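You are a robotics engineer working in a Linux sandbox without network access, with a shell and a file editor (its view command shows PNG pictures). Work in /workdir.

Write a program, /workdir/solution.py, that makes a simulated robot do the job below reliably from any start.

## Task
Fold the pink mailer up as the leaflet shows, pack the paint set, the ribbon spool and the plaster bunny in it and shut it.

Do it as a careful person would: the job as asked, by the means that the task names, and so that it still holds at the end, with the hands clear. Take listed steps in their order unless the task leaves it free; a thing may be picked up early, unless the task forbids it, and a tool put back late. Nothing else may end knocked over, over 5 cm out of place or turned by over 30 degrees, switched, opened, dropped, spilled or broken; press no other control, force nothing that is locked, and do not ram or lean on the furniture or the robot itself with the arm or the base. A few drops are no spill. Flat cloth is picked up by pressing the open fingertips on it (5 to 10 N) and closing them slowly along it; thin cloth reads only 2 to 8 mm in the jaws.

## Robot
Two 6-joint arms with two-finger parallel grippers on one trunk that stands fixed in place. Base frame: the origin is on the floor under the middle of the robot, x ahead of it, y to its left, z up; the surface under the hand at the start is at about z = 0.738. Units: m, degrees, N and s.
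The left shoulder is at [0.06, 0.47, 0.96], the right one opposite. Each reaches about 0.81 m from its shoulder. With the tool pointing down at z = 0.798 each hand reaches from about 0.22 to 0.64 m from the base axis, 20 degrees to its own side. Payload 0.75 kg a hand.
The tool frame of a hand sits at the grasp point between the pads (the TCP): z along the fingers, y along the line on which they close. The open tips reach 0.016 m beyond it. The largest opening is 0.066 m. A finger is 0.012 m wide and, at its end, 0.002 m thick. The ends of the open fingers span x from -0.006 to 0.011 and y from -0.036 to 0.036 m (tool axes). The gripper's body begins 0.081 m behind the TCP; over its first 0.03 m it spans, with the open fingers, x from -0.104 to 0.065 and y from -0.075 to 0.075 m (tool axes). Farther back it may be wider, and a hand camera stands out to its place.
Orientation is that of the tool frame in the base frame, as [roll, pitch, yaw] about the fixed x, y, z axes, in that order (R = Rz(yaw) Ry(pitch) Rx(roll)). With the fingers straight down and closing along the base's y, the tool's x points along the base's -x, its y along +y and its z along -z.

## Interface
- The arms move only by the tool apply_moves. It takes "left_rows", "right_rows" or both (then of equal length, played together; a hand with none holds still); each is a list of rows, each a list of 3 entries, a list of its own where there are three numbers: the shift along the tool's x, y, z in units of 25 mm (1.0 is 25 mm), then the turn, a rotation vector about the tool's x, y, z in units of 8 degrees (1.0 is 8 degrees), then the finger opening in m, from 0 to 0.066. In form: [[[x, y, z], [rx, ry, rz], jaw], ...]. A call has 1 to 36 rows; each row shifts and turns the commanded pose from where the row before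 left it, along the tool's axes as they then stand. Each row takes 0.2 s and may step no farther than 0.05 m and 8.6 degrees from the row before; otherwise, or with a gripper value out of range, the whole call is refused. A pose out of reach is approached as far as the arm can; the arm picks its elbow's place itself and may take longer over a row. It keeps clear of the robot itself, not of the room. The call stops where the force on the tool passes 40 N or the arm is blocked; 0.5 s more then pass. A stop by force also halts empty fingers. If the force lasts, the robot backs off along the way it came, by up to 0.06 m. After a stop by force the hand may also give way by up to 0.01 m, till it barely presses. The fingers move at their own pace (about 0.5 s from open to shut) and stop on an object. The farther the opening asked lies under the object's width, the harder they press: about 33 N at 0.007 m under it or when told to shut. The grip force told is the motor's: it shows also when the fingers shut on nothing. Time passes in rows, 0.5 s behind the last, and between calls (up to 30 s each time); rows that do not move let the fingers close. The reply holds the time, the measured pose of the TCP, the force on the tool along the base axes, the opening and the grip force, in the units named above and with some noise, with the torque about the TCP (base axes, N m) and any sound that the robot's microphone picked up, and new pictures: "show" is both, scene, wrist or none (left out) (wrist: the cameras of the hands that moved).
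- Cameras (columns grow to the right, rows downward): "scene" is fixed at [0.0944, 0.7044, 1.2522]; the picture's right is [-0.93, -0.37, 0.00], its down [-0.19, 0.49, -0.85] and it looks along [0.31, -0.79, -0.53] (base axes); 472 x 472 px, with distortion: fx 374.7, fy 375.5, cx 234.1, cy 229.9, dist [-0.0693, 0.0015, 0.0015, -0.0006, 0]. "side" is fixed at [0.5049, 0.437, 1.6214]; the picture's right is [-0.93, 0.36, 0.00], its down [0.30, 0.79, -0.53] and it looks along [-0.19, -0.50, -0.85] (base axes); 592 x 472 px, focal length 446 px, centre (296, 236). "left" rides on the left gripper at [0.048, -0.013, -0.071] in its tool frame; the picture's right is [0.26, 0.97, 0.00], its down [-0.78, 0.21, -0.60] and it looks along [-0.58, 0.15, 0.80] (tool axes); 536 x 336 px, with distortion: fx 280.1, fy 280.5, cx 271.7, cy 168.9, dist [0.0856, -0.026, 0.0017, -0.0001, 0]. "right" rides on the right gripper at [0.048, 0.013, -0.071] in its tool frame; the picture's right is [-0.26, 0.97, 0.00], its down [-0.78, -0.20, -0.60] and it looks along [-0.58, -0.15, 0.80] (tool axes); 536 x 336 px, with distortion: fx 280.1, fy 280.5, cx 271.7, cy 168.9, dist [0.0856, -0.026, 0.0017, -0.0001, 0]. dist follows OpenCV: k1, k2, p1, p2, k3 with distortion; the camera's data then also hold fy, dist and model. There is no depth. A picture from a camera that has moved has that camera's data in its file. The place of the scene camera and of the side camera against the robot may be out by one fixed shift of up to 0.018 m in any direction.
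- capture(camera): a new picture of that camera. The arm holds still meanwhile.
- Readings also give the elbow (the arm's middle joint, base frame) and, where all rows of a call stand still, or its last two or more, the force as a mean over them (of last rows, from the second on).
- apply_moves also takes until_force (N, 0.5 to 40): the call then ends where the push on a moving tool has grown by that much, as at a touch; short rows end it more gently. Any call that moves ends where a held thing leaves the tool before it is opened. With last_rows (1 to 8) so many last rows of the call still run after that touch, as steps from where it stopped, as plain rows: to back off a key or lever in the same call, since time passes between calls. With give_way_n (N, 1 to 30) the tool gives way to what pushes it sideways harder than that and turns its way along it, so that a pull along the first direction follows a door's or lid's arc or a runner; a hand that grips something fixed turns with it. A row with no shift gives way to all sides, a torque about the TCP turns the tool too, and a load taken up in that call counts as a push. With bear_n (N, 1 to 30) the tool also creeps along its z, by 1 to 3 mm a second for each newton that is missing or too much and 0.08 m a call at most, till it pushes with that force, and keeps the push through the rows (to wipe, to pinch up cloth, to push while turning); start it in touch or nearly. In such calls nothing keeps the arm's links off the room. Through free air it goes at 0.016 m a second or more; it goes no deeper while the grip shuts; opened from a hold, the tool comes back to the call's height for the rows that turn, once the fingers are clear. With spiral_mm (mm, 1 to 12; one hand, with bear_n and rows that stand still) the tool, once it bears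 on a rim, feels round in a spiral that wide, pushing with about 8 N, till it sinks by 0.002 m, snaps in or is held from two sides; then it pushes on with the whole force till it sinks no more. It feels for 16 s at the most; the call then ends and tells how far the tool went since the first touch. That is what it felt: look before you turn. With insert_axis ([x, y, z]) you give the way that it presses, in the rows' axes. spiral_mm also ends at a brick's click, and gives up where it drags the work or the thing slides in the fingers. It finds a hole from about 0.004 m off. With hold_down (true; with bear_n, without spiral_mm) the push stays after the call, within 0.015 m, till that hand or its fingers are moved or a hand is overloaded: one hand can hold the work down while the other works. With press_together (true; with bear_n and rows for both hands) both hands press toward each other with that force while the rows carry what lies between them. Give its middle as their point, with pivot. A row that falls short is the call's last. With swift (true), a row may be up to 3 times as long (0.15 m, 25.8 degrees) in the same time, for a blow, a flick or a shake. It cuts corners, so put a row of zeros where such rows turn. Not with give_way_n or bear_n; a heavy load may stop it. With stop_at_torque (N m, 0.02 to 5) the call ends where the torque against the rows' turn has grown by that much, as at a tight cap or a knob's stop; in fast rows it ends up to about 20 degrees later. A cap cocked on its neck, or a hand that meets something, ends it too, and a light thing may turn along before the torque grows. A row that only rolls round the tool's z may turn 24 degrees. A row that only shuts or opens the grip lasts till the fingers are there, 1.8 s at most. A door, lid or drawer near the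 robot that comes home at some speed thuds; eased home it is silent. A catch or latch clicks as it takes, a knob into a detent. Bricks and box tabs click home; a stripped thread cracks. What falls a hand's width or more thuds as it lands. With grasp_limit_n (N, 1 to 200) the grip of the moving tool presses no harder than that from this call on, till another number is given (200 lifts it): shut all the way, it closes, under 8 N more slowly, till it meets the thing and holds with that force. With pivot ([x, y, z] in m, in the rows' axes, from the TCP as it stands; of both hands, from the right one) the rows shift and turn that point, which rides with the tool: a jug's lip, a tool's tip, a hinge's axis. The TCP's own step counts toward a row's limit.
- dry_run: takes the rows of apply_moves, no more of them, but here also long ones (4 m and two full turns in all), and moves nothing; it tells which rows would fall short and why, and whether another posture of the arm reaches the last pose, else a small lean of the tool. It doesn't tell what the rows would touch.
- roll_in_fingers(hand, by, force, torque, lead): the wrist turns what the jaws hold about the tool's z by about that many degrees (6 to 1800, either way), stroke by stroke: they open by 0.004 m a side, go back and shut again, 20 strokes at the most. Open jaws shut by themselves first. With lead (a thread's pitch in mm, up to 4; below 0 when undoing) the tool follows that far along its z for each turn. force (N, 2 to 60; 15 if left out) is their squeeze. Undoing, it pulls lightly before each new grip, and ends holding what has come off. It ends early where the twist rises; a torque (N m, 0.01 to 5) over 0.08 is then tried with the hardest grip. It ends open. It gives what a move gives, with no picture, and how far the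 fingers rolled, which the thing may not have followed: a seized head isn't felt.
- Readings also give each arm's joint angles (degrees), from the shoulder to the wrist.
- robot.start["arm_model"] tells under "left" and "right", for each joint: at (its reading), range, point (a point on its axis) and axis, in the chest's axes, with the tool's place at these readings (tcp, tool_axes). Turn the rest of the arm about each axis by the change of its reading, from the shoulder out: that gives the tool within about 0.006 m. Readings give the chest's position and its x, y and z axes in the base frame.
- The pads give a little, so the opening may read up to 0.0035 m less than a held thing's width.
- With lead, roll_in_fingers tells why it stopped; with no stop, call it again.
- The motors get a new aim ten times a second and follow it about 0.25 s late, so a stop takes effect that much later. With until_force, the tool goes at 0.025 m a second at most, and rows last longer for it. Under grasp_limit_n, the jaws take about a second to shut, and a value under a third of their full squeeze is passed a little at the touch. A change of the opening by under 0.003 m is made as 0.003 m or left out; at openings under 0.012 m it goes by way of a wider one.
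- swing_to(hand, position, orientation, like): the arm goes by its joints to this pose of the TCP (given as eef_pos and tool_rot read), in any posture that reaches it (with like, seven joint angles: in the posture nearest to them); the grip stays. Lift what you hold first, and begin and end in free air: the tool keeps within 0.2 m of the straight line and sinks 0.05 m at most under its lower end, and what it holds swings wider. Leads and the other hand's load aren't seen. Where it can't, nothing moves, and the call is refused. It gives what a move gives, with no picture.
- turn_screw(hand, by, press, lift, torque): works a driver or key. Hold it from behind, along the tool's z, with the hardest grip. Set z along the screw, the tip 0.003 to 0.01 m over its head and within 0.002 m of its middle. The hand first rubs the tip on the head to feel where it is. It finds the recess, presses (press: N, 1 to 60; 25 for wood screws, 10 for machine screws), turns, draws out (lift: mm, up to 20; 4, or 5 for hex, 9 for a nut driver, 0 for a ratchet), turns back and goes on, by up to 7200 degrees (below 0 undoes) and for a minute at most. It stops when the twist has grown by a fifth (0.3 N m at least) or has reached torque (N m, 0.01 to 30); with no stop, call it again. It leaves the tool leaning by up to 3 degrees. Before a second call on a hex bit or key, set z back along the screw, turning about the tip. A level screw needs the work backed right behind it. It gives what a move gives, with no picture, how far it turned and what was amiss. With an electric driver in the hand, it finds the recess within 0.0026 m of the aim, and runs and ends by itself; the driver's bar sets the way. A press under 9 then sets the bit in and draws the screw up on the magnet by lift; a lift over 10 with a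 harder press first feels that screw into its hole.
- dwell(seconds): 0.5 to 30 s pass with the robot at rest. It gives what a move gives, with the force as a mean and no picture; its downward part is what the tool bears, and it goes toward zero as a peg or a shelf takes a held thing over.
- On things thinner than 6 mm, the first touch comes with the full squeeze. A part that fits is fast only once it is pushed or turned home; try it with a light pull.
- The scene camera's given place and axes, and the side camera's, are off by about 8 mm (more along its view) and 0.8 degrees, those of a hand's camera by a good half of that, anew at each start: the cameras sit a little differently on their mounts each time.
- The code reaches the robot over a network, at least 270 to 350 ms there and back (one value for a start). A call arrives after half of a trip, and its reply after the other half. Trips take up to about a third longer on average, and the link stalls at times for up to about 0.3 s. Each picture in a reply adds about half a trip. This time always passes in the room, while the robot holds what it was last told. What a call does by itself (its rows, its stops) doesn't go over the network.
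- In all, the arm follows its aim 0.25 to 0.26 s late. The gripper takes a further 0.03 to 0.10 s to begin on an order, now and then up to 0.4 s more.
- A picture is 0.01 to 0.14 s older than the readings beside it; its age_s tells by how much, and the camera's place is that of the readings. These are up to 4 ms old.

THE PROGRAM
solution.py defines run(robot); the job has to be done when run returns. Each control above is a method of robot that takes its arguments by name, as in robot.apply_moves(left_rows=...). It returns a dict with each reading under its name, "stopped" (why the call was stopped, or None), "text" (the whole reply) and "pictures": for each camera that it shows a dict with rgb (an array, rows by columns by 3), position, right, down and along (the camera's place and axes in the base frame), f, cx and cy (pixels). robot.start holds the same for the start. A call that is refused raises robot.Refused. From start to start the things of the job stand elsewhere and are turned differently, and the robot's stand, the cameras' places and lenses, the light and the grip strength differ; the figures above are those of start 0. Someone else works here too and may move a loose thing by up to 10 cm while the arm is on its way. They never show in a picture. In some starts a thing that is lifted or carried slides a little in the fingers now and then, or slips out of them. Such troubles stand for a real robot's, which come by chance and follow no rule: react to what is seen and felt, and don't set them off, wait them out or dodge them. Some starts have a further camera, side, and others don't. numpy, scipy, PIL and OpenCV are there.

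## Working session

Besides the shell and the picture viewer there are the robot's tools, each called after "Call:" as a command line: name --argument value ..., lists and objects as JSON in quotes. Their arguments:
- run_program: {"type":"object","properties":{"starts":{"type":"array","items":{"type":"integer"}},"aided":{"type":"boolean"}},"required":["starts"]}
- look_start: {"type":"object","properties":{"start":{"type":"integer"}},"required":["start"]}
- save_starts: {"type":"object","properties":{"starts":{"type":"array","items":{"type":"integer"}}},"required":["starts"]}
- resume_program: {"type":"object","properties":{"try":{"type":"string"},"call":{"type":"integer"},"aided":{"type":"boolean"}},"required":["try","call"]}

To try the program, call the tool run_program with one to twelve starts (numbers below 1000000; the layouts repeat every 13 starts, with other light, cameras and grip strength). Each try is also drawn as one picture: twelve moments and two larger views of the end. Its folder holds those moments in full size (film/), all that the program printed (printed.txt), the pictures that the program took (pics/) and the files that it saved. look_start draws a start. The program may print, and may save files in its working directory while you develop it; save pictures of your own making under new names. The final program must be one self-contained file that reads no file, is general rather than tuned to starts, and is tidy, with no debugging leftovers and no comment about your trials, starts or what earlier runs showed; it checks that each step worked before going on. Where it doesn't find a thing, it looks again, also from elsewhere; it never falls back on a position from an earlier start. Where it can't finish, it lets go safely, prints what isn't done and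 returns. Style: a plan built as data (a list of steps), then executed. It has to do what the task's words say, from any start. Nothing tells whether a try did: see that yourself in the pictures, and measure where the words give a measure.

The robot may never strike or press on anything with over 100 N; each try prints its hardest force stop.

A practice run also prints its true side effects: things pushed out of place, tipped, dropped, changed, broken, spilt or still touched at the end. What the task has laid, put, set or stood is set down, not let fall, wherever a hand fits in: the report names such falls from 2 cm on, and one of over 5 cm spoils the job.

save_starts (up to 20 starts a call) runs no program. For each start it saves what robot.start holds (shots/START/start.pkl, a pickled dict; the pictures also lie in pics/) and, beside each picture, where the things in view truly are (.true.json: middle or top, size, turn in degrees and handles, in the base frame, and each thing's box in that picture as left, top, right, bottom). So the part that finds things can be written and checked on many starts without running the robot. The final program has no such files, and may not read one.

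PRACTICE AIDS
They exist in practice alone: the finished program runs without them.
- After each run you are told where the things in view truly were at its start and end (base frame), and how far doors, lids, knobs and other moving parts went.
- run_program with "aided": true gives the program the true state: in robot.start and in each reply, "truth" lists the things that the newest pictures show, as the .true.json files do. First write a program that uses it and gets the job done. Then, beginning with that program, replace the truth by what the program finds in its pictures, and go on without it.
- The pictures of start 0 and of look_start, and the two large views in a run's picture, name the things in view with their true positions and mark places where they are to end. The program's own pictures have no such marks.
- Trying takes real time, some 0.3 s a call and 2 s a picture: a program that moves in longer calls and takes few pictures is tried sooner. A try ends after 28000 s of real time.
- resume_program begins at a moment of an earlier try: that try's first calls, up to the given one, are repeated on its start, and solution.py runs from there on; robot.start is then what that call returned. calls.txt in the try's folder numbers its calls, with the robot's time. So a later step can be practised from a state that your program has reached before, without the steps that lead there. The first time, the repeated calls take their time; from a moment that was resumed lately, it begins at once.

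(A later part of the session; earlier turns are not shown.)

```bash
cd /workdir && sed -n 1,520p solution.py
```

```text
"""Folds a roll-end mailer, packs three things in it and shuts it.

Lengths are in millimetres and angles in degrees; poses are 4 x 4 matrices. The pose of a
hand is that of its fingertips. The mailer's frame lies on the table under the middle of its
floor: u points from the front wall to the lid, v to the left, w up.
"""
import re
from contextlib import suppress
from dataclasses import dataclass, field, replace
from functools import lru_cache
from itertools import product

import cv2
import numpy as np
from scipy import ndimage, optimize
from scipy.spatial import ConvexHull, cKDTree
from scipy.spatial.distance import cdist
from scipy.spatial.transform import Rotation

HANDS = ("left", "right")
SIDE = {"left": 1, "right": -1}
OTHER = {"left": "right", "right": "left"}
X, Y, Z = np.eye(3)


class Trouble(Exception):
    """A step did not have the result that it should have."""


# ---------------------------------------------------------------- geometry

def unit(v):
    v = np.asarray(v, float)
    return v / (np.linalg.norm(v, axis=-1, keepdims=True) + 1e-12)


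def turn(vector):
    """Rotation matrix of a rotation vector."""
    return cv2.Rodrigues(np.radians(np.asarray(vector, float)))[0]


def turn_vector(matrix):
    return Rotation.from_matrix(matrix).as_rotvec(degrees=True)


def pose(place=(0, 0, 0), axes=None):
    result = np.eye(4)
    result[:3, 3] = place
    if axes is not None:
        result[:3, :3] = axes
    return result


def inverse(frame):
    return pose(-frame[:3, :3].T @ frame[:3, 3], frame[:3, :3].T)


def carry(frame, points):
    return np.asarray(points, float) @ frame[:3, :3].T + frame[:3, 3]


def turn_about(point, vector):
    axes = turn(vector)
    return pose(point - axes @ np.asarray(point, float), axes)


def level_pose(x, y, z, yaw):
    return pose((x, y, z), turn(yaw * Z))


def yaw_of(frame):
    return np.degrees(np.arctan2(frame[1, 0], frame[0, 0]))


def shifted(frame, by):
    return pose(by) @ frame


def distance(a, b):
    """Shift and turn between two poses."""
    cosine = (np.trace(a[:3, :3].T @ b[:3, :3]) - 1) / 2
    return np.linalg.norm(a[:3, 3] - b[:3, 3]), np.degrees(np.arccos(np.clip(cosine, -1, 1)))


def between(a, b, count):
    """So many evenly spaced poses after a, the last of them b."""
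    spin = turn_vector(a[:3, :3].T @ b[:3, :3])
    return [pose(a[:3, 3] + t * (b[:3, 3] - a[:3, 3]), a[:3, :3] @ turn(t * spin))
            for t in np.arange(1, count + 1) / count]


def sin(angle):
    return np.sin(np.radians(angle))


def cos(angle):
    return np.cos(np.radians(angle))


# ---------------------------------------------------------------- the arms' kinematics

SHOULDER = {hand: np.array([60.0, 470.0 * side, 960.0]) for hand, side in SIDE.items()}
UPPER_ARM, FOREARM, ELBOW_CRANK = 305.9, 300.0, 11.25
TIP_FROM_TCP = pose((2.8, 0, 16))
TIP_FROM_WRIST = np.array([2.8, 0, 215.7])
JOINT_RANGE = np.array([[-172, 172], [-100, 69], [16, 175], [-172, 172], [5, 124], [-173, 173]])


def forward(hand, joints):
    sense = -SIDE[hand]
    axes = turn(sense * joints[0] * Z)
    elbow = SHOULDER[hand] + axes @ turn((joints[1] + ELBOW_CRANK) * Y) @ Z * UPPER_ARM
    axes = axes @ turn((joints[1] + joints[2] - 90) * Y)
    wrist = elbow + axes[:, 0] * FOREARM
    axes = (axes @ turn(sense * joints[3] * X) @ turn(joints[4] * Y)
            @ turn(sense * joints[5] * X) @ turn(90 * Y))
    return pose(wrist + axes @ TIP_FROM_WRIST, axes)


def backward(hand, tip):
    """Joint angles for a pose, elbow up; None if it is too far away."""
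    sense = -SIDE[hand]
    span = carry(tip, -TIP_FROM_WRIST) - SHOULDER[hand]
    reach = np.linalg.norm(span)
    if not 100 < reach < UPPER_ARM + FOREARM:
        return None
    bearing = np.degrees(np.arctan2(span[1], span[0]))
    at_shoulder, at_wrist, from_vertical = np.degrees(np.arccos([
        (UPPER_ARM ** 2 + reach ** 2 - FOREARM ** 2) / (2 * UPPER_ARM * reach),
        (FOREARM ** 2 + reach ** 2 - UPPER_ARM ** 2) / (2 * FOREARM * reach), span[2] / reach]))
    lift, bend = from_vertical - at_shoulder - ELBOW_CRANK, at_shoulder + at_wrist + ELBOW_CRANK
    rest = (turn(bearing * Z) @ turn((lift + bend - 90) * Y)).T @ tip[:3, :3] @ turn(-90 * Y)
    roll, pitch, spin = np.degrees([np.arctan2(rest[1, 0], -rest[2, 0]),
                                    np.arccos(np.clip(rest[0, 0], -1, 1)),
                                    np.arctan2(rest[0, 1], rest[0, 2])])
    return np.array([sense * bearing, lift, bend, sense * roll, pitch, sense * spin])


def leeway(joints):
    """How far the joint that is nearest to an end of its range can still go."""
    return -np.inf if joints is None else np.minimum(joints - JOINT_RANGE[:, 0], JOINT_RANGE[:, 1] - joints).min()


def read_pose(reply, hand):
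    axes = Rotation.from_euler("xyz", reply[hand + "_tool_rot"], degrees=True).as_matrix()
    return pose(1000 * np.array(reply[hand + "_eef_pos"]), axes) @ TIP_FROM_TCP


def read_joints(reply, hand):
    told = np.delete(np.array(reply[hand + "_joint angles"], float), 2)
    finer = backward(hand, read_pose(reply, hand))
    return finer if finer is not None and np.abs(finer - told).max() < 1 else told


# ---------------------------------------------------------------- pictures

class Picture:
    """One picture with its lens, the place told for its camera and what its colours say."""

    def __init__(self, name, data, reading):
        self.name, self.rgb = name, np.asarray(data["rgb"])
        self.size = np.array(self.rgb.shape[1::-1])
        self.focal = np.array([data["f"], data.get("fy", data["f"])])
        self.centre = np.array([data["cx"], data["cy"]])
        self.dist = np.array(data.get("dist", np.zeros(5)), float)
        left, _, right = np.linalg.svd(np.column_stack([data["right"], data["down"], data["along"]]))
        self.told = pose(1000 * np.asarray(data["position"]), left @ right)
        self.camera = self.told
        self.joints = {hand: read_joints(reading, hand) for hand in HANDS}
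        self.gaps = {hand: 1000 * reading[hand + "_finger_gap"] for hand in HANDS}
        self.mount = inverse(read_pose(reading, name)) @ self.told if name in HANDS else None
        self.smooth = cv2.GaussianBlur(self.rgb.astype(np.float32), (0, 0), 0.8)
        self.light = self.smooth.max(2)
        self.pinkness = self.smooth @ np.float32([1, -2, 1])
        self.dark = self.light < 0.33 * np.percentile(self.light, 90)
        self.pink = (self.pinkness > 0.16 * (self.light + 10)) & ~self.dark
        solid = cv2.morphologyEx(self.dark.astype(np.uint8), cv2.MORPH_OPEN, np.ones((7, 7)))
        self.hidden = cv2.dilate(solid, np.ones((11, 11))) > 0

    def project(self, points, camera=None):
        """Pixels of points; those far out of view land far outside the picture."""
        local = carry(inverse(self.camera if camera is None else camera), points)
        depth = np.maximum(local[..., 2], np.hypot(local[..., 0], local[..., 1]) / 1.7 + 1e-6)
        x, y = local[..., 0] / depth, local[..., 1] / depth
        k1, k2, p1, p2, k3 = self.dist
        r = x * x + y * y
        gain = 1 + r * (k1 + r * (k2 + r * k3))
        bent = np.stack([x * gain + 2 * p1 * x * y + p2 * (r + 2 * x * x),
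                         y * gain + 2 * p2 * x * y + p1 * (r + 2 * y * y)], -1)
        return bent * self.focal + self.centre

    def rays(self, pixels):
        lens = np.array([[self.focal[0], 0, self.centre[0]], [0, self.focal[1], self.centre[1]], [0, 0, 1]])
        flat = cv2.undistortPoints(np.array(pixels, float).reshape(-1, 1, 2), lens, self.dist)[:, 0]
        return unit(np.c_[flat, np.ones(len(flat))]) @ self.camera[:3, :3].T

    def on_level(self, pixels, height):
        rays = self.rays(pixels)
        return self.camera[:3, 3] + rays * ((height - self.camera[2, 3]) / rays[:, 2:])

    def shows(self, pixels, rim=6):
        return np.all((pixels > rim) & (pixels < self.size - 1 - rim), -1)


def sample(image, pixels):
    return ndimage.map_coordinates(np.asarray(image, np.float32), [pixels[..., 1], pixels[..., 0]],
                                   order=1, mode="nearest")


def mask_edge(mask, skip):
    """Pixels on the edge of a mask and their outward normals."""
    rows, columns = np.nonzero(mask & ~ndimage.binary_erosion(mask, border_value=1) & ~skip)
    down, right = np.gradient(cv2.GaussianBlur(mask.astype(np.float32), (0, 0), 2))
    return np.c_[columns, rows].astype(float), -unit(np.c_[right[rows, columns], down[rows, columns]])


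def edge_offsets(image, pixels, normals):
    """How far along each normal the image steps down, and by how much it does."""
    profile = sample(image, pixels[:, None] + normals[:, None] * np.linspace(-4, 4, 17)[:, None])
    high, low = profile[:, :3].mean(1), profile[:, -3:].mean(1)
    share = np.clip((profile - low[:, None]) / np.maximum(high - low, 1e-3)[:, None], 0, 1)
    return (share.mean(1) - 0.5) * 8.5, high - low


def fit(misfit, start, spread, middle=0.0, rounds=30):
    """Robust least squares, with a normal prior of that spread about the middle."""
    def residuals(x):
        r = misfit(x)
        return np.r_[np.sign(r) * np.sqrt(np.log1p(r * r)), (x - middle) / spread]

    start = np.asarray(start, float)
    found = optimize.least_squares(lambda d: residuals(start + d), 0 * start, x_scale=spread,
                                   max_nfev=rounds, ftol=1e-5)
    return start + found.x


def nudge(six, depth):
    """A small shift and turn of a camera about the point that far ahead of it."""
    return pose(six[:3]) @ turn_about(depth * Z, six[3:])


# ---------------------------------------------------------------- the mailer

CARD = 3.0


@dataclass
class Panel:
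    """A panel's outline in the flat blank and the crease that joins it to its parent."""
    parent: str
    crease: tuple
    axis: tuple
    corners: np.ndarray


def make_panels():
    def panel(parent, crease, axis, corners, flip=(1, 1)):
        flat = np.array(corners, float) * flip
        if flip[0] * flip[1] < 0:
            flat = flat[::-1]
        return Panel(parent, np.array([*crease, CARD / 2]), axis, np.c_[flat, np.full(len(flat), CARD / 2)])

    ear = [(62, 90), (125.5, 90), (124, 120), (110, 145), (66, 145), (62, 141)]
    wing = [(130.7, 81.5), (234.8, 81.5), (214, 142.3), (178.5, 142.3), (165, 134.2), (150.2, 122),
            (140.2, 110), (133.7, 97)]
    panels = {
        "floor": panel(None, (0, 0), Z, [(-59, -93.3), (59, -93.3), (59, 93.3), (-59, 93.3)]),
        "front wall": panel("floor", (-59, 0), Y, [(-127.5, -90), (-59, -90), (-59, 90), (-127.5, 90)]),
        "back wall": panel("floor", (59, 0), -Y, [(59, -90), (128, -90), (128, 90), (59, 90)]),
        "lid": panel("back wall", (128, 0), -Y, [(128, -81.5), (242.4, -81.5), (242.4, 81.5), (128, 81.5)]),
        "tuck flap": panel("lid", (242.4, 0), -Y, [(242.4, -78.2), (288, -77.5), (299, -71.7), (304.5, -60),
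                                                  (304.5, 60), (299, 71.7), (288, 77.5), (242.4, 78.2)])}
    for hand, side in SIDE.items():
        axis, flip = side * X, (1, side)
        panels[hand + " front ear"] = panel("front wall", (0, side * 90), axis, ear, (-1, side))
        panels[hand + " back ear"] = panel("back wall", (0, side * 90), axis, ear, flip)
        panels[hand + " lid wing"] = panel("lid", (0, side * 81.5), axis, wing, flip)
        panels[hand + " outer wall"] = panel("floor", (0, side * 93.3), axis,
                                             [(-60.3, 93.3), (60.3, 93.3), (60.3, 162.3), (-60.3, 162.3)], flip)
        panels[hand + " wall top"] = panel(hand + " outer wall", (0, side * 162.3), axis,
                                           [(-55.5, 162.3), (55.5, 162.3), (55.3, 169), (-55.3, 169)], flip)
        panels[hand + " inner wall"] = panel(hand + " wall top", (0, side * 169), axis,
                                             [(-55.3, 169), (55.3, 169), (53, 237.2), (-53, 237.2)], flip)
    return panels


PANELS = make_panels()


def panel_frames(folds):
    """For each panel, what takes it from the flat blank to its place at these fold angles."""
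    frames = {}
    for name, panel in PANELS.items():
        frames[name] = frames.get(panel.parent, np.eye(4)) @ turn_about(panel.crease, folds.get(name, 0) * panel.axis)
    return frames


@lru_cache(None)
def panel_points(name):
    """Points along a panel's edges and over its face, in the flat blank."""
    corners = PANELS[name].corners
    rim = np.vstack([np.linspace(a, b, int(np.linalg.norm(b - a) / 7) + 1, endpoint=False)
                     for a, b in zip(corners, np.roll(corners, -1, 0))])
    middle = corners.mean(0)
    return np.vstack([rim] + [middle + share * (rim[::skip] - middle) for share, skip in ((0.7, 2), (0.4, 4), (0.1, 12))])


def card_points(folds):
    """Points all over the mailer at these fold angles."""
    return np.vstack([carry(frame, panel_points(name)) for name, frame in panel_frames(folds).items()])


def mouth(folds):
    """The corners of the opening between the tops of the front and the back wall."""
    frames = panel_frames(folds)
    return np.array([carry(frames[wall], (u, v, CARD)) for wall, u in (("front wall", -126), ("back wall", 126)) for v in (-82, 82)])

# ---------------------------------------------------------------- calibration on the flat blank

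HALF_OUTLINE = np.array([
    (-117.5, 0), (-118.8, 5), (-122.5, 8.7), (-127.5, 10), (-127.5, 91), (-125.5, 91.5), (-124, 120),
    (-110, 145), (-66, 145), (-62, 141), (-60.3, 141), (-60.3, 163.7), (-55.5, 163.7), (-53, 237.2),
    (-40, 237.2), (-39, 238.5), (-23, 238.5), (-22, 237.2), (22, 237.2), (23, 238.5), (39, 238.5),
    (40, 237.2), (53, 237.2), (55.5, 163.7), (60.3, 163.7), (60.3, 141), (62, 141), (66, 145),
    (110, 145), (124, 120), (125.5, 91.5), (128, 91), (128, 84), (130.7, 84), (133.7, 97), (140.2, 110),
    (150.2, 122), (165, 134.2), (178.5, 142.3), (214, 142.3), (234, 84), (242, 83), (242, 78.2),
    (286, 77.5), (293, 76), (299, 71.7), (303, 66), (304.5, 59), (304.5, 0)])
OUTLINE = np.vstack([HALF_OUTLINE, HALF_OUTLINE[-2:0:-1] * (1, -1)])
TABLE_ROUGHLY = 739.0


def outline_points(spacing=3.0):
    """Points along the upper edge of the flat blank, and the edge's direction at each."""
    points, directions = [], []
    for a, b in zip(OUTLINE, np.roll(OUTLINE, -1, 0)):
        length = np.linalg.norm(b - a)
        if length > 6:
            for t in np.linspace(2, length - 2, int(length / spacing)):
                points.append([*(a + unit(b - a) * t), CARD])
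                directions.append([*unit(b - a), 0])
    return np.array(points), np.array(directions)


EDGE_POINTS, EDGE_DIRECTIONS = outline_points()


def search_blank(picture, table, cell=5.0):
    """The flat blank's rough pose, and the share of it that the picture confirms."""
    xs, ys = np.arange(-250, 1050, cell), np.arange(-750, 750, cell)
    pixels = picture.project(np.stack([*np.meshgrid(xs, ys), np.full((len(ys), len(xs)), table + CARD)], -1))
    seen = picture.shows(pixels, 0) * (1 - sample(picture.dark, pixels))
    evidence = (seen * (2 * sample(picture.pink, pixels) - 1)).astype(np.float32)
    radius, best = int(345 / cell), (-np.inf, None)
    for yaw in range(-180, 180, 3):
        shape = np.zeros((2 * radius + 1,) * 2, np.float32)
        corners = OUTLINE @ turn(yaw * Z)[:2, :2].T / cell + radius
        cv2.fillPoly(shape, [np.round(corners * 16).astype(np.int32)], 1.0, shift=4)
        _, score, _, (i, j) = cv2.minMaxLoc(cv2.matchTemplate(evidence, shape / shape.sum(), cv2.TM_CCORR))
        if score > best[0]:
            best = score, level_pose(xs[i + radius], ys[j + radius], table, yaw)
    return best


@dataclass
class EdgeMatch:
    """Points of the blank's outline and where a picture shows them."""
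    picture: Picture
    points: np.ndarray
    pixels: np.ndarray
    normals: np.ndarray

    def misfit(self, blank, camera):
        return ((self.picture.project(carry(blank, self.points), camera) - self.pixels) * self.normals).sum(1)


def match_blank(picture, blank, widths=(20, 14, 10, 7, 5, 3, 2)):
    """Pulls the outline onto the pink edges of a picture; None if it does not fit them."""
    edge, outward = mask_edge(picture.pink, picture.hidden)
    if len(edge) < 100:
        return None
    spread, six = np.array([10, 10, 10, 3, 3, 3.0]), np.zeros(6)

    def drawn():
        camera = picture.camera @ nudge(six, 90)
        pixels = picture.project(carry(blank, EDGE_POINTS), camera)
        along = unit(picture.project(carry(blank, EDGE_POINTS + 0.1 * EDGE_DIRECTIONS), camera) - pixels)
        return pixels, along[:, ::-1] * (1, -1)

    def refit(match, width):
        return fit(lambda x: match.misfit(blank, picture.camera @ nudge(x, 90)) / width, six, spread, rounds=8)

    for width in widths:
        pixels, normals = drawn()
        gap, nearest = cKDTree(np.c_[pixels, 2 * width * normals]).query(np.c_[edge, 2 * width * outward][::2])
        near = gap < 4 * width
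        six = refit(EdgeMatch(picture, EDGE_POINTS[nearest[near]], edge[::2][near], normals[nearest[near]]), width / 2)
    for _ in range(3):
        pixels, normals = drawn()
        offset, step = edge_offsets(picture.pinkness, pixels, normals)
        clear = picture.shows(pixels) & (sample(picture.hidden, pixels) < 0.1)
        good = clear & (step > 0.5 * np.median(picture.pinkness[picture.pink]))
        if good.sum() < max(60, 0.5 * clear.sum()):
            return None
        match = EdgeMatch(picture, EDGE_POINTS[good], (pixels + normals * offset[:, None])[good], normals[good])
        six = refit(match, 0.7)
    return match if np.median(np.abs(match.misfit(blank, picture.camera @ nudge(six, 90)))) < 0.5 else None


def finger_end(side, gap):
    """Corners of the last 30 mm of a finger, in the hand's frame."""
    return np.array([(x, side * (gap / 2 + y), z) for xs, ys, z in
                     (((-5, 5), (0, 1.5), 0), ((-14.9, 11.4), (2.55, 13.6), -30)) for x in xs for y in ys])


def outside_by(corners, pixels):
    """Signed distance of pixels from the convex hull of the corners."""
    hull = corners[cv2.convexHull(corners.astype(np.float32), returnPoints=False)[:, 0]]
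    normals = unit(np.roll(hull, -1, 0) - hull)[:, ::-1] * (1, -1)
    return ((pixels[:, None] - hull) * normals).sum(2).max(1)


class FingerMatch:
    """The edges of a hand's own fingertips, which stay put in all pictures of its camera."""

    def __init__(self, pictures):
        self.picture = first = pictures[0]
        self.ends = [finger_end(side, first.gaps[first.name]) for side in (1, -1)]
        red = np.percentile([picture.smooth[..., 0] for picture in pictures], 60, axis=0)
        black = red < 0.6 * np.percentile(red, 80)
        labels = ndimage.label(black)[0]
        edge, outward = mask_edge(black & (np.bincount(labels.ravel())[labels] > 3000), np.zeros_like(black))
        edge += outward * edge_offsets(-red, edge, outward)[0][:, None]
        self.edges, self.six = [], np.zeros(6)
        tips = [first.project(end[:4].mean(0), first.mount) for end in self.ends]
        for end, tip in zip(self.ends, tips):
            near = edge[np.linalg.norm(edge - tip, axis=1) < 75]
            if len(near) < 30:
                raise Trouble(f"the {first.name} camera does not show the fingertips")
            ahead = near @ unit(tip - first.project(end[4:].mean(0), first.mount))
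            self.edges.append(edge[np.linalg.norm(edge - near[ahead.argmax()], axis=1) < 55])
        for width in (20, 5, 1):
            self.six = fit(lambda x: self.misfit(x) / width, self.six, np.array([5, 5, 5, 0.1, 0.1, 0.1]))

    def misfit(self, six):
        mount = self.picture.mount @ nudge(six, 90)
        return np.concatenate([outside_by(self.picture.project(end, mount), edge)
                               for end, edge in zip(self.ends, self.edges)])


class Calibration:
    """How the joints and the cameras truly differ from their readings."""

    SPREAD = {"blank": [50, 50, 8, 20], "scene": [9, 9, 12, 0.7, 0.7, 0.7], "side": [9, 9, 12, 0.7, 0.7, 0.7],
              "left": [4, 4, 4, 0.35, 0.35, 0.35], "right": [4, 4, 4, 0.35, 0.35, 0.35],
              "left joints": [1, 1, 1, 2, 2, 2], "right joints": [1, 1, 1, 2, 2, 2]}

    def __init__(self):
        self.values = {name: np.zeros(len(spread)) for name, spread in self.SPREAD.items()}
        self.matches, self.fingers = [], {}

    @property
    def blank(self):
        return level_pose(*self.values["blank"])

    def true_pose(self, hand, joints):
        return forward(hand, joints + self.values[hand + " joints"])

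    def joints_for(self, hand, tip):
        joints = backward(hand, tip)
        return None if joints is None else joints - self.values[hand + " joints"]

    def camera(self, picture, values=None):
        values, name = values or self.values, picture.name
        if name not in HANDS:
            return picture.told @ nudge(values[name], 0)
        return forward(name, picture.joints[name] + values[name + " joints"]) @ picture.mount @ nudge(values[name], 90)

    def points_seen(self, name):
        return sum(len(match.points) for match in self.matches if match.picture.name == name)

    def errors(self):
        return np.array([np.median(np.abs(m.misfit(self.blank, self.camera(m.picture)))) for m in self.matches])

    def credible(self):
        sizes = [np.abs(self.values[name] / spread).max() for name, spread in self.SPREAD.items() if name != "blank"]
        return self.errors().max() < 2 and max(sizes) < 5

    def solve(self, widths=(10, 2)):
        cuts = np.cumsum([len(spread) for spread in self.SPREAD.values()])[:-1]
        spread = np.concatenate(list(self.SPREAD.values()))
        middle = np.zeros(len(spread))
        middle[:4] = *self.values["blank"][:2], TABLE_ROUGHLY, self.values["blank"][3]

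        def misfit(x):
            values = dict(zip(self.SPREAD, np.split(x, cuts)))
            blank = level_pose(*values["blank"])
            return np.concatenate([m.misfit(blank, self.camera(m.picture, values))[::2] for m in self.matches]
                                  + [match.misfit(values[hand]) for hand, match in self.fingers.items()])

        for width in widths:
            found = fit(lambda x: misfit(x) / width, np.concatenate(list(self.values.values())), spread, middle, 12)
            self.values = dict(zip(self.SPREAD, np.split(found, cuts)))


# ---------------------------------------------------------------- keeping the hands clear

PLATFORM_FRONT, PLATFORM_END, PLATFORM_TOP = 163.0, 610.0, 826.0
FINGER_SECTIONS = ((0, (-5, 5), 1.5), (-30, (-15, 11.5), 13.6), (-55, (-24, 22), 23), (-70, (-30, 30), 24),
                   (-97, (-30, 30), 25))
BODY_BLOCKS = (((-30, 30), (-75, 75), (-127, -97)), ((-110, -30), (-22, 22), (-162, -115)),
               ((30, 65), (-28, 28), (-127, -88)), ((-36, 36), (-32, 32), (-240, -127)))
BODY_CORNERS = np.array([corner for block in BODY_BLOCKS for corner in product(*block)], float)


class Solid:
    """A union of convex parts, with points all over its surface."""

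    def __init__(self, parts):
        self.hulls = [ConvexHull(part) for part in parts]
        shares = np.array([(i, j, 12 - i - j) for i in range(13) for j in range(13 - i)]) / 12
```

```bash
cd /workdir && sed -n 520,1000p solution.py
```

```text
        shares = np.array([(i, j, 12 - i - j) for i in range(13) for j in range(13 - i)]) / 12
        points = np.vstack([shares @ hull.points[face] for hull in self.hulls for face in hull.simplices])
        corners = np.vstack(parts)
        self.points = np.vstack([corners, points[np.unique(np.round(points / 12), axis=0, return_index=True)[1]]])

    def away(self, points):
        """How far points lie outside, or a little less."""
        return np.min([(points @ hull.equations[:, :3].T + hull.equations[:, 3]).max(-1) for hull in self.hulls], 0)


@lru_cache(None)
def hand_solid(gap):
    fingers = [[(x, side * (gap / 2 + y), z) for z, xs, thick in FINGER_SECTIONS for x in xs for y in (0, thick)]
               for side in (1, -1)]
    return Solid(fingers + [list(product(*block)) for block in BODY_BLOCKS])


def hands_apart(tips, gaps):
    solids = {hand: hand_solid(round(gaps[hand])) for hand in HANDS}
    return min(solids[hand].away(carry(inverse(tips[hand]) @ tips[other], solids[other].points)).min()
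               for hand, other in OTHER.items())


def off_platform(tip, gap):
    """How far a hand keeps from the robot's platform, and from the walls that may stand at its ends."""
    x, y, z = carry(tip, hand_solid(round(gap)).points).T
    return min(np.maximum(x - PLATFORM_FRONT, z - PLATFORM_TOP).min(), PLATFORM_END - np.abs(y).max())


# ---------------------------------------------------------------- following the mailer as it is folded

def search(score, start, spread, rounds=12, size=36):
    """The values near the start that score best, found by a shrinking cloud of guesses."""
    chance, best = np.random.default_rng(0), np.asarray(start, float)
    middle, cloud, top = best, np.diag(np.square(spread)), score(best)
    for _ in range(rounds):
        guesses = chance.multivariate_normal(middle, cloud, size)
        scores = np.array([score(guess) for guess in guesses])
        order = np.argsort(-scores)[:size // 5]
        if scores[order[0]] > top:
            best, top = guesses[order[0]], scores[order[0]]
        kept = np.vstack([guesses[order], best])
        cloud = 0.4 * cloud + 0.6 * (kept - middle).T @ (kept - middle) / len(kept)
        middle = kept.mean(0)
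    return best


def silhouette(picture, parts):
    """The mask that convex parts, each given by its corners, cover in a picture."""
    mask = np.zeros(picture.size[::-1], np.uint8)
    pixels = np.round(16 * picture.project(np.vstack(parts))).astype(np.int32)
    for corners in np.split(pixels, np.cumsum([len(part) for part in parts])[:-1]):
        cv2.fillConvexPoly(mask, cv2.convexHull(corners), 1, shift=4)
    return mask


def support(picture, evidence, parts):
    """The evidence that the parts cover in a picture, in square millimetres."""
    mask = silhouette(picture, parts)
    scale = np.linalg.norm(parts[0].mean(0) - picture.camera[:3, 3]) / picture.focal[0]
    return cv2.mean(evidence, mask)[0] * cv2.countNonZero(mask) * scale ** 2


CREASES = [name for name in PANELS if PANELS[name].parent]


def rim_points(spacing=4.0):
    """Points along the edges of all panels: the panel's number, the point and the edge's direction."""
    rows = []
    for number, panel in enumerate(PANELS.values()):
        for a, b in zip(panel.corners, np.roll(panel.corners, -1, 0)):
            count = int(np.linalg.norm(b - a) / spacing)
            rows += [(number, a + (b - a) * (i + 0.5) / count, unit(b - a)) for i in range(count)]
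    return [np.array(column) for column in zip(*rows)]


RIM_PANEL, RIM_POINTS, RIM_DIRECTIONS = rim_points()


class Shape:
    """The mailer at some place on the table, with some fold angles."""

    def __init__(self, values, table):
        self.frame = level_pose(*values[:2], table, values[2])
        self.folds = dict(zip(CREASES, values[3:]))
        self.frames = np.array([self.frame @ frame for frame in panel_frames(self.folds).values()])

    def parts(self):
        return [carry(frame, panel.corners) for frame, panel in zip(self.frames, PANELS.values())]

    def place(self, panels, points):
        return np.einsum("nij,nj->ni", self.frames[panels, :3, :3], points) + self.frames[panels, :3, 3]


class RimMatch:
    """The points of a shape's rim that make its outline in a picture, and where the picture shows them."""

    def __init__(self, picture, shape):
        self.picture = picture
        sight = picture.camera[:3, 3] - shape.place(RIM_PANEL, RIM_POINTS)
        facing = np.sign((sight * shape.frames[RIM_PANEL, :3, 2]).sum(1, keepdims=True))
        points = RIM_POINTS + facing * CARD / 2 * Z
        pixels = picture.project(shape.place(RIM_PANEL, points))
        along = unit(picture.project(shape.place(RIM_PANEL, points + 0.1 * RIM_DIRECTIONS)) - pixels)
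        normals = facing * along[:, ::-1] * (-1, 1)
        mask = silhouette(picture, shape.parts())
        clear = (picture.shows(pixels) & (sample(picture.hidden, pixels) < 0.1) & (sample(mask, pixels - 4 * normals) > 0.9)
                 & (sample(mask, pixels + 2.2 * normals) + sample(mask, pixels + 5 * normals) < 0.3))
        offset, step = edge_offsets(picture.pinkness, pixels, normals)
        good = (clear & (step > 0.1 * sample(picture.light, pixels - 4 * normals))
                & (sample(picture.pink, pixels - 4 * normals) - sample(picture.pink, pixels + 4 * normals) > 0.8))
        self.panels, self.points, self.normals = RIM_PANEL[good], points[good], normals[good]
        self.pixels, self.expected = (pixels + normals * offset[:, None])[good], clear.sum()
        self.slack = np.hypot(0.4, picture.focal[0] / np.linalg.norm(sight[good], axis=1))

    def misfit(self, shape):
        pixels = self.picture.project(shape.place(self.panels, self.points))
        return ((pixels - self.pixels) * self.normals).sum(1) / self.slack


def track(pictures, frame, folds, reach, doubts):
    """The shape that fits the pictures best, and the share of its outline that they confirm.

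    It is sought about that far from the frame, with each fold as far from its angle as its doubt says.
    """
    table = frame[2, 3]
    prior = np.r_[frame[:2, 3], yaw_of(frame), [folds.get(name, 0) for name in CREASES]]
    spread = np.r_[reach, reach, reach / 2.5, [doubts[name] for name in CREASES]]
    evidences = [((2.0 * picture.pink - 1) * ~picture.dark).astype(np.float32) for picture in pictures]
    loose = np.flatnonzero(np.r_[1, 1, 1, spread[3:] > 5])

    def filled(some):
        values = prior.copy()
        values[loose] = some
        return values

    def score(some):
        parts = Shape(filled(some), table).parts()
        return (sum(support(*pair, parts) for pair in zip(pictures, evidences))
                - 60 * np.square((filled(some) - prior) / spread).sum())

    def misfit(values):
        shape = Shape(values, table)
        return np.concatenate([match.misfit(shape) for match in matches])

    values = filled(search(score, prior[loose], spread[loose], 6 + 2 * len(loose)))
    for width in (3, 2, 1, 1):
        matches = [RimMatch(picture, Shape(values, table)) for picture in pictures]
        values = fit(lambda x: misfit(x) / width, values, spread / 3, prior, 6)
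    confirmed = (np.abs(misfit(values)) < 2).sum() / max(60, sum(match.expected for match in matches))
    return Shape(values, table), confirmed


# ---------------------------------------------------------------- finding the things to be packed

TRAY_FLOOR, TRAY_RIM = 5.0, 15.0
CELL = 4.0
WORK_AREA = np.stack(np.meshgrid(np.arange(190, 800, CELL), np.arange(-600, 300, CELL), indexing="ij"), -1)


def ball(middle, radii):
    return middle + radii * unit([way for way in product(range(-2, 3), repeat=3) if np.abs(way).max() == 2])


def drum(radius, low, high):
    return np.array([(radius * cos(angle), radius * sin(angle), z) for angle in range(0, 360, 15) for z in (low, high)])


@dataclass(eq=False)
class Thing:
    """A thing's convex parts about the place to grip it by, its tints (the telling one first),
    the ways in which it can lie (the usual one first) and its place (u, v, yaw) in the mailer."""
    name: str
    parts: list
    tints: tuple
    rolls: tuple
    berth: tuple

    def __post_init__(self):
        self.points = Solid(self.parts).points

    def lying(self, x, y, base, yaw, roll):
        axes = turn(yaw * Z) @ turn(roll * X)
        return pose((x, y, base - (self.points @ axes[2]).min()), axes)


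THINGS = (
    Thing("paint set", [np.array(list(product((-40, 40), (-15, 15), (-11, 11))), float)], ("teal", "white"), (0, 90), (6, -44, 0)),
    Thing("ribbon spool", [drum(24, -10, 10)], ("yellow", "white"), (0, 90), (-6, 42, 90)),
    Thing("plaster bunny", [ball((2, 0, -11), (21, 16, 12)), ball((-18, 0, 8), (13, 14, 12)), ball((-3, 0, 23), (10, 9, 10)),
                            ball((-13, -1, -18), (13, 16, 5))], ("white",), (0, 90, -90), (19, -2, 0)))


def ramp(values, low, high):
    return np.clip((values - low) / (high - low), 0, 1)


def tints(picture, table, inside):
    """How white, teal and yellow each pixel is, from 0 to 1: against the colour of the table or,
    inside the mailer, against the card, whose glow dims and colours all that lies there."""
    steps = np.diff(np.log(picture.smooth + 8), axis=2)
    pixels = picture.project(np.insert(WORK_AREA, 2, table, axis=2))
    columns, rows = pixels[picture.shows(pixels)].astype(int).T
    bare = steps[rows, columns][~(picture.dark | picture.pink)[rows, columns]]
    warmer = bare[bare.sum(1) <= np.percentile(bare.sum(1), 75)] if len(bare) else steps.reshape(-1, 2)
    green, blue = np.moveaxis(steps - np.median(warmer, 0), 2, 0)
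    lit = picture.light > 0.16 * np.percentile(picture.light, 90)
    teal = lit * np.where(inside, ramp(steps[..., 0], 0.05, 0.15), ramp(green, 0.27, 0.39) * ramp(steps[..., 0], 0.15, 0.25))
    plain = (1 - teal) * np.where(inside, lit * ramp(steps @ (1, -1), -0.32, -0.2), ~(picture.dark | picture.pink))
    yellow = plain * ramp(np.minimum(2 * green - 0.12, -0.12) - blue, 0, 0.12)
    return {"teal": teal, "yellow": yellow, "white": np.where(inside, plain - yellow, plain * ramp(green + blue, 0.12, 0.24))}


class Sighting:
    """What some pictures say about the things, with the mailer in that frame and folded so."""

    def __init__(self, pictures, frame, folds):
        self.pictures, self.table = pictures, frame[2, 3]
        insides = [silhouette(picture, [carry(frame, mouth(folds))]) > 0 for picture in pictures]
        self.tints = [tints(picture, self.table, inside) for picture, inside in zip(pictures, insides)]
        self.shown = [np.maximum(~picture.dark | inside & (picture.pinkness > 0.25 * picture.light), sum(tint.values()))
                      for picture, inside, tint in zip(pictures, insides, self.tints)]

    def tinted(self, names):
        return [sum(tint[name] for name in names) for tint in self.tints]

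    def covered(self, thing, where, images, growth=1.0):
        parts = [carry(where, growth * part) for part in thing.parts]
        return sum(support(*pair, parts) for pair in zip(self.pictures, images))

    def likely_places(self, thing, count=3):
        """Where spots of the thing's tints stand out from their surroundings; steep views count most."""
        grid = np.insert(WORK_AREA, 2, self.table + TRAY_FLOOR + 0.6 * np.ptp(thing.points[:, 2]), axis=2)
        votes, voters = 0, 0.2
        for picture, tint, own in zip(self.pictures, self.tints, self.tinted(thing.tints)):
            pixels, weight = picture.project(grid), unit(picture.camera[:3, 3] - grid)[..., 2] ** 3

            def blurred(image, width):
                return ndimage.gaussian_filter(picture.shows(pixels) * sample(image, pixels), width / CELL)

            clear = np.maximum(~picture.hidden, own)
            around = blurred(own, 40) / (blurred(clear, 40) + 0.01)
            spot = (blurred(own, 11) - 2 * around) * np.minimum(1, 8 * blurred(tint[thing.tints[0]], 14))
            votes += weight * np.maximum(spot - 3 * blurred(sum(tint.values()) - own, 14), -0.1)
            voters += weight * blurred(clear, 11)
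        score = votes / voters
        peaks = (score == ndimage.maximum_filter(score, int(80 / CELL))) & (score > 0.03)
        return WORK_AREA[peaks][np.argsort(-score[peaks])][:count]

    def fit(self, thing, place, floor, reach):
        """The pose about that place, lying at that height, in which the thing covers most of its tints."""
        def best(roll, yaw):
            def lying(values):
                return thing.lying(*values[:2], floor, values[2], roll)

            def score(values):
                return self.covered(thing, lying(values), evidences) * (0.93 if roll else 1)

            values = search(score, (*place, yaw), (reach, reach, 50), 12, 30)
            return score(values), lying(values)

        evidences = [1.5 * own - 0.5 * shown for own, shown in zip(self.tinted(thing.tints), self.shown)]
        return max((best(roll, yaw) for roll in thing.rolls for yaw in (0, 120, 240)), key=lambda find: find[0])[1]

    def backing(self, thing, where):
        """How well the pictures bear out that the thing lies so: 1 at best, 0 if the place is hidden, -0.5 if it is bare."""
        owns = self.tinted(thing.tints)
        own, telling, shown = (self.covered(thing, where, images) for images in (owns, self.tinted(thing.tints[:1]), self.shown))
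        spill = (self.covered(thing, where, owns, 1.4) - own) / (self.covered(thing, where, self.shown, 1.4) - shown + 1)
        return (1.5 * min(own, 8 * telling) - (0.5 + spill) * shown) / (max(shown, 1000) + 200)

# ---------------------------------------------------------------- moving the arms

OPEN = 66.0
GENTLE_GRIP, FULL_GRIP = 13, 200
ROW_TIME, MOST_ROWS = 0.2, 36
LENS, SIGHT = np.array([45, -13, -87.0]), unit([-0.45, 0.11, 0.88])
TURNING_PLACE = np.array([420, 280, 930.0])
STIFFNESS = np.array([43, 265, 227, 80, 37, 10.4])
USUAL_LEAD = np.array([[-0.27, -1.75, -1.0, -0.2, -0.1, -0.35], [0.25, -0.45, 0.05, 0.25, 0.22, 0.45]])


def hand_pose(place, heading=0.0, lean=0.0, twist=0.0):
    """Fingers that lean from straight down so as to point toward the heading.

    The twist is the bearing of the hand's camera from the fingers before they lean.
    """
    down = turn(twist * Z) @ np.diag([1.0, -1, -1])
    return pose(place, turn(lean * np.array([sin(heading), -cos(heading), 0])) @ down)


def backed(tip, by):
    return tip @ pose(-by * Z)


def view_pose(hand, target, away, lean, twist):
    """A hand whose camera shows the target from that far away, just past the fingertips."""
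    place = (LENS + away * SIGHT) * (1, SIDE[hand], 1)
    return hand_pose(target, twist, lean, twist) @ pose(-place)


def mirrored(hand, frame):
    """A pose of the left hand as it is, or its mirror image for the right hand."""
    flip = np.diag([1, SIDE[hand], 1, 1])
    return flip @ frame @ flip


def give(hand, joints, push):
    """By how much the soft joints yield when the fingertips push with this force."""
    if not np.any(push):
        return np.zeros(6)
    levers = np.array([forward(hand, joints + 0.01 * one)[:3, 3] for one in np.eye(6)]) - forward(hand, joints)[:3, 3]
    return np.degrees(levers / 1000 / np.radians(0.01) @ push / STIFFNESS)


@dataclass(eq=False)
class Aim:
    """Where the fingertips are to be, how far open (None: as they are) and how they are to push."""
    pose: np.ndarray
    jaw: float = None
    push: np.ndarray = field(default_factory=lambda: np.zeros(3))

    def toward(self, goal, count):
        jaws = np.linspace(self.jaw, self.jaw if goal.jaw is None else goal.jaw, count + 1)[1:]
        pushes = np.linspace(self.push, goal.push, count + 1)[1:]
        return [Aim(*parts) for parts in zip(between(self.pose, goal.pose, count), jaws, pushes)]


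class Arm:
    """One arm's commands. Each joint is led by as much as its friction holds it back."""

    def __init__(self, hand, reading):
        self.hand = hand
        self.jaw, self.load = OPEN, None
        self.restart(reading)
        self.lead = USUAL_LEAD.copy()

    def led(self):
        rising = (1 + self.sense) / 2
        lead = (1 - rising) * self.lead[0] + rising * self.lead[1]
        return forward(self.hand, self.aim + lead + give(self.hand, self.aim, self.push))

    def lead_to(self, joints, aim):
        self.sense = np.clip(self.sense + (joints - self.aim) / 0.04, -1, 1)
        self.lead = USUAL_LEAD + (self.lead - USUAL_LEAD) * np.exp(-np.abs(joints - self.aim).max() / 60)
        self.aim, self.push = joints, aim.push
        return self.led(), aim.jaw

    def row(self, command, jaw):
        step = TIP_FROM_TCP @ inverse(self.command) @ command @ inverse(TIP_FROM_TCP)
        self.command, self.jaw = command, jaw
        return [(step[:3, 3] / 25).tolist(), (turn_vector(step[:3, :3]) / 8).tolist(), float(np.clip(jaw, 0, OPEN)) / 1000]

    def restart(self, reading):
        """After a stop the robot goes on from about where the arm has got to."""
        self.aim, self.command = read_joints(reading, self.hand), read_pose(reading, self.hand)
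        self.sense, self.push, self.exact = np.zeros(6), np.zeros(3), False

    def learn(self, joints):
        """Adjusts the leads by how far the joints came to rest from their aim, in free air."""
        short = np.clip(self.aim - joints, -0.6, 0.6)
        self.lead[0] += 0.7 * short * (self.sense == -1)
        self.lead[1] += 0.7 * short * (self.sense == 1)


class Rig:
    """The robot, moved by true poses of its fingertips."""

    def __init__(self, robot):
        self.robot, self.reading = robot, robot.start
        self.calibration = Calibration()
        self.arms = {hand: Arm(hand, robot.start) for hand in HANDS}
        self.fixed_cameras, self.clicks = [], 0

    def tip(self, hand):
        return self.calibration.true_pose(hand, read_joints(self.reading, hand))

    def aim(self, hand):
        return self.calibration.true_pose(hand, self.arms[hand].aim)

    def gap(self, hand):
        return 1000 * self.reading[hand + "_finger_gap"]

    def leeway(self, hand, tip):
        return leeway(self.calibration.joints_for(hand, tip))

    def look(self, name):
        picture = Picture(name, self.robot.capture(camera=name)["pictures"][name], self.reading)
        picture.camera = self.calibration.camera(picture)
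        return picture

    def anchor(self, hand):
        """Makes the robot's own command known exactly; the hand must be in free air."""
        arm = self.arms[hand]
        tcp = arm.command @ inverse(TIP_FROM_TCP)
        self.reading = self.robot.swing_to(
            hand=hand, position=(tcp[:3, 3] / 1000).tolist(), like=self.reading[hand + "_joint angles"],
            orientation=Rotation.from_matrix(tcp[:3, :3]).as_euler("xyz", degrees=True).tolist())
        arm.exact = True

    def harmless(self, stop):
        """The robot also stops when card slides off the fingers, or at a jolt to a hand that holds the card down."""
        if "left the tool" in stop:
            return not any(arm.load for arm in self.arms.values())
        return "force" in stop and any(arm.push[2] < -10 and f"({hand} hand)" in stop for hand, arm in self.arms.items())

    def send(self, commands, rest=0, patience=4, **options):
        """Plays equally long lists of commands and openings for one hand or both, going on after a few harmless stops."""
        arms = [self.arms[hand] for hand in commands]
        stages = list(zip(*commands.values()))
        stages += stages[-1:] * rest
        while stages:
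            rows, begun = [[] for _ in arms], []
            for index, stage in enumerate(stages):
                steps = [distance(arm.command, command) for arm, (command, _) in zip(arms, stage)]
                count = int(np.ceil(max(1, *(max(shift / 45, spin / 8.4) for shift, spin in steps))))
                if begun and len(begun) + count > MOST_ROWS:
                    break
                begun += [index] * count
                for arm, own, (command, jaw) in zip(arms, rows, stage):
                    own += [arm.row(part, jaw) for part in between(arm.command, command, count)]
            self.reading = self.robot.apply_moves(**{arm.hand + "_rows": own for arm, own in zip(arms, rows)}, **options)
            self.clicks += self.reading["text"].count("click")
            stopped, done = self.reading["stopped"], begun[-1] + 1
            if stopped and patience and self.harmless(stopped):
                patience -= 1
                row = re.search(r"row (\d+)", stopped)
                done = begun[min(int(row[1]), len(begun)) - 1 if row else -1]
                idle = {hand: [(arm.command, arm.jaw)] for hand, arm in self.arms.items() if hand not in commands}
                for arm in self.arms.values():
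                    arm.command, arm.exact = read_pose(self.reading, arm.hand), False
                self.send(idle, patience=patience)
            elif stopped or "out of reach" in self.reading["text"]:
                for arm in self.arms.values() if stopped else arms:
                    arm.restart(self.reading)
                raise Trouble(stopped or "an arm fell short of its aim")
            stages = stages[done:]

    def room(self, aims, obstacles=None):
        """How far the hands at these aims keep from the robot and the obstacles."""
        tips = {hand: aims[hand].pose if hand in aims else self.tip(hand) for hand in HANDS}
        gaps = {hand: aims[hand].jaw if hand in aims and not self.arms[hand].load else self.gap(hand) for hand in HANDS}
        room = [hands_apart(tips, gaps)]
        for hand, aim in aims.items():
            joints = self.calibration.joints_for(hand, aim.pose)
            if leeway(joints) < 0:
                return -np.inf
            commanded = forward(hand, joints + give(hand, joints, aim.push))
            room += [off_platform(tip, gaps[hand]) for tip in (aim.pose, commanded)]
            if obstacles is not None:
                solids = filter(None, (hand_solid(round(gaps[hand])), self.arms[hand].load))
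                room += [solid.away(carry(inverse(aim.pose), obstacles)).min() for solid in solids]
        return min(room)

    def vet(self, ways):
        """Refuses ways that an arm cannot go, or on which a hand would meet the robot."""
        room = [self.room(dict(zip(ways, stage))) for stage in zip(*ways.values())]
        if not min(room) > min(3, room[0] - 3):
            raise Trouble("an arm cannot follow its path")

    def move(self, paths, speed=120.0, rest=0, **options):
        """Takes the hands through their lists of aims, in step with each other."""
        ways = {hand: [Aim(self.aim(hand), self.arms[hand].jaw, self.arms[hand].push)] for hand in paths}
        for stage in zip(*paths.values()):
            count = 1
            for hand, goal in zip(paths, stage):
                last = ways[hand][-1]
                shift, spin = distance(last.pose, goal.pose)
                strain = np.abs(give(hand, self.arms[hand].aim, goal.push - last.push)).max()
                count = max(count, int(np.ceil(max(shift / (speed * ROW_TIME), spin / 7, strain))))
            for hand, goal in zip(paths, stage):
                ways[hand] += ways[hand][-1].toward(goal, count)
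        ways = {hand: way[1:] for hand, way in ways.items()}
        self.vet(ways)
        self.send({hand: [self.arms[hand].lead_to(self.calibration.joints_for(hand, aim.pose), aim) for aim in way]
                   for hand, way in ways.items()}, rest, **options)

    def leg(self, hand, start, end):
        """Aims along a straight line or, for a wide turn, as the joints would swing but without dipping."""
        first, last = (self.calibration.joints_for(hand, aim.pose) for aim in (start, end))
        if first is None or last is None:
```

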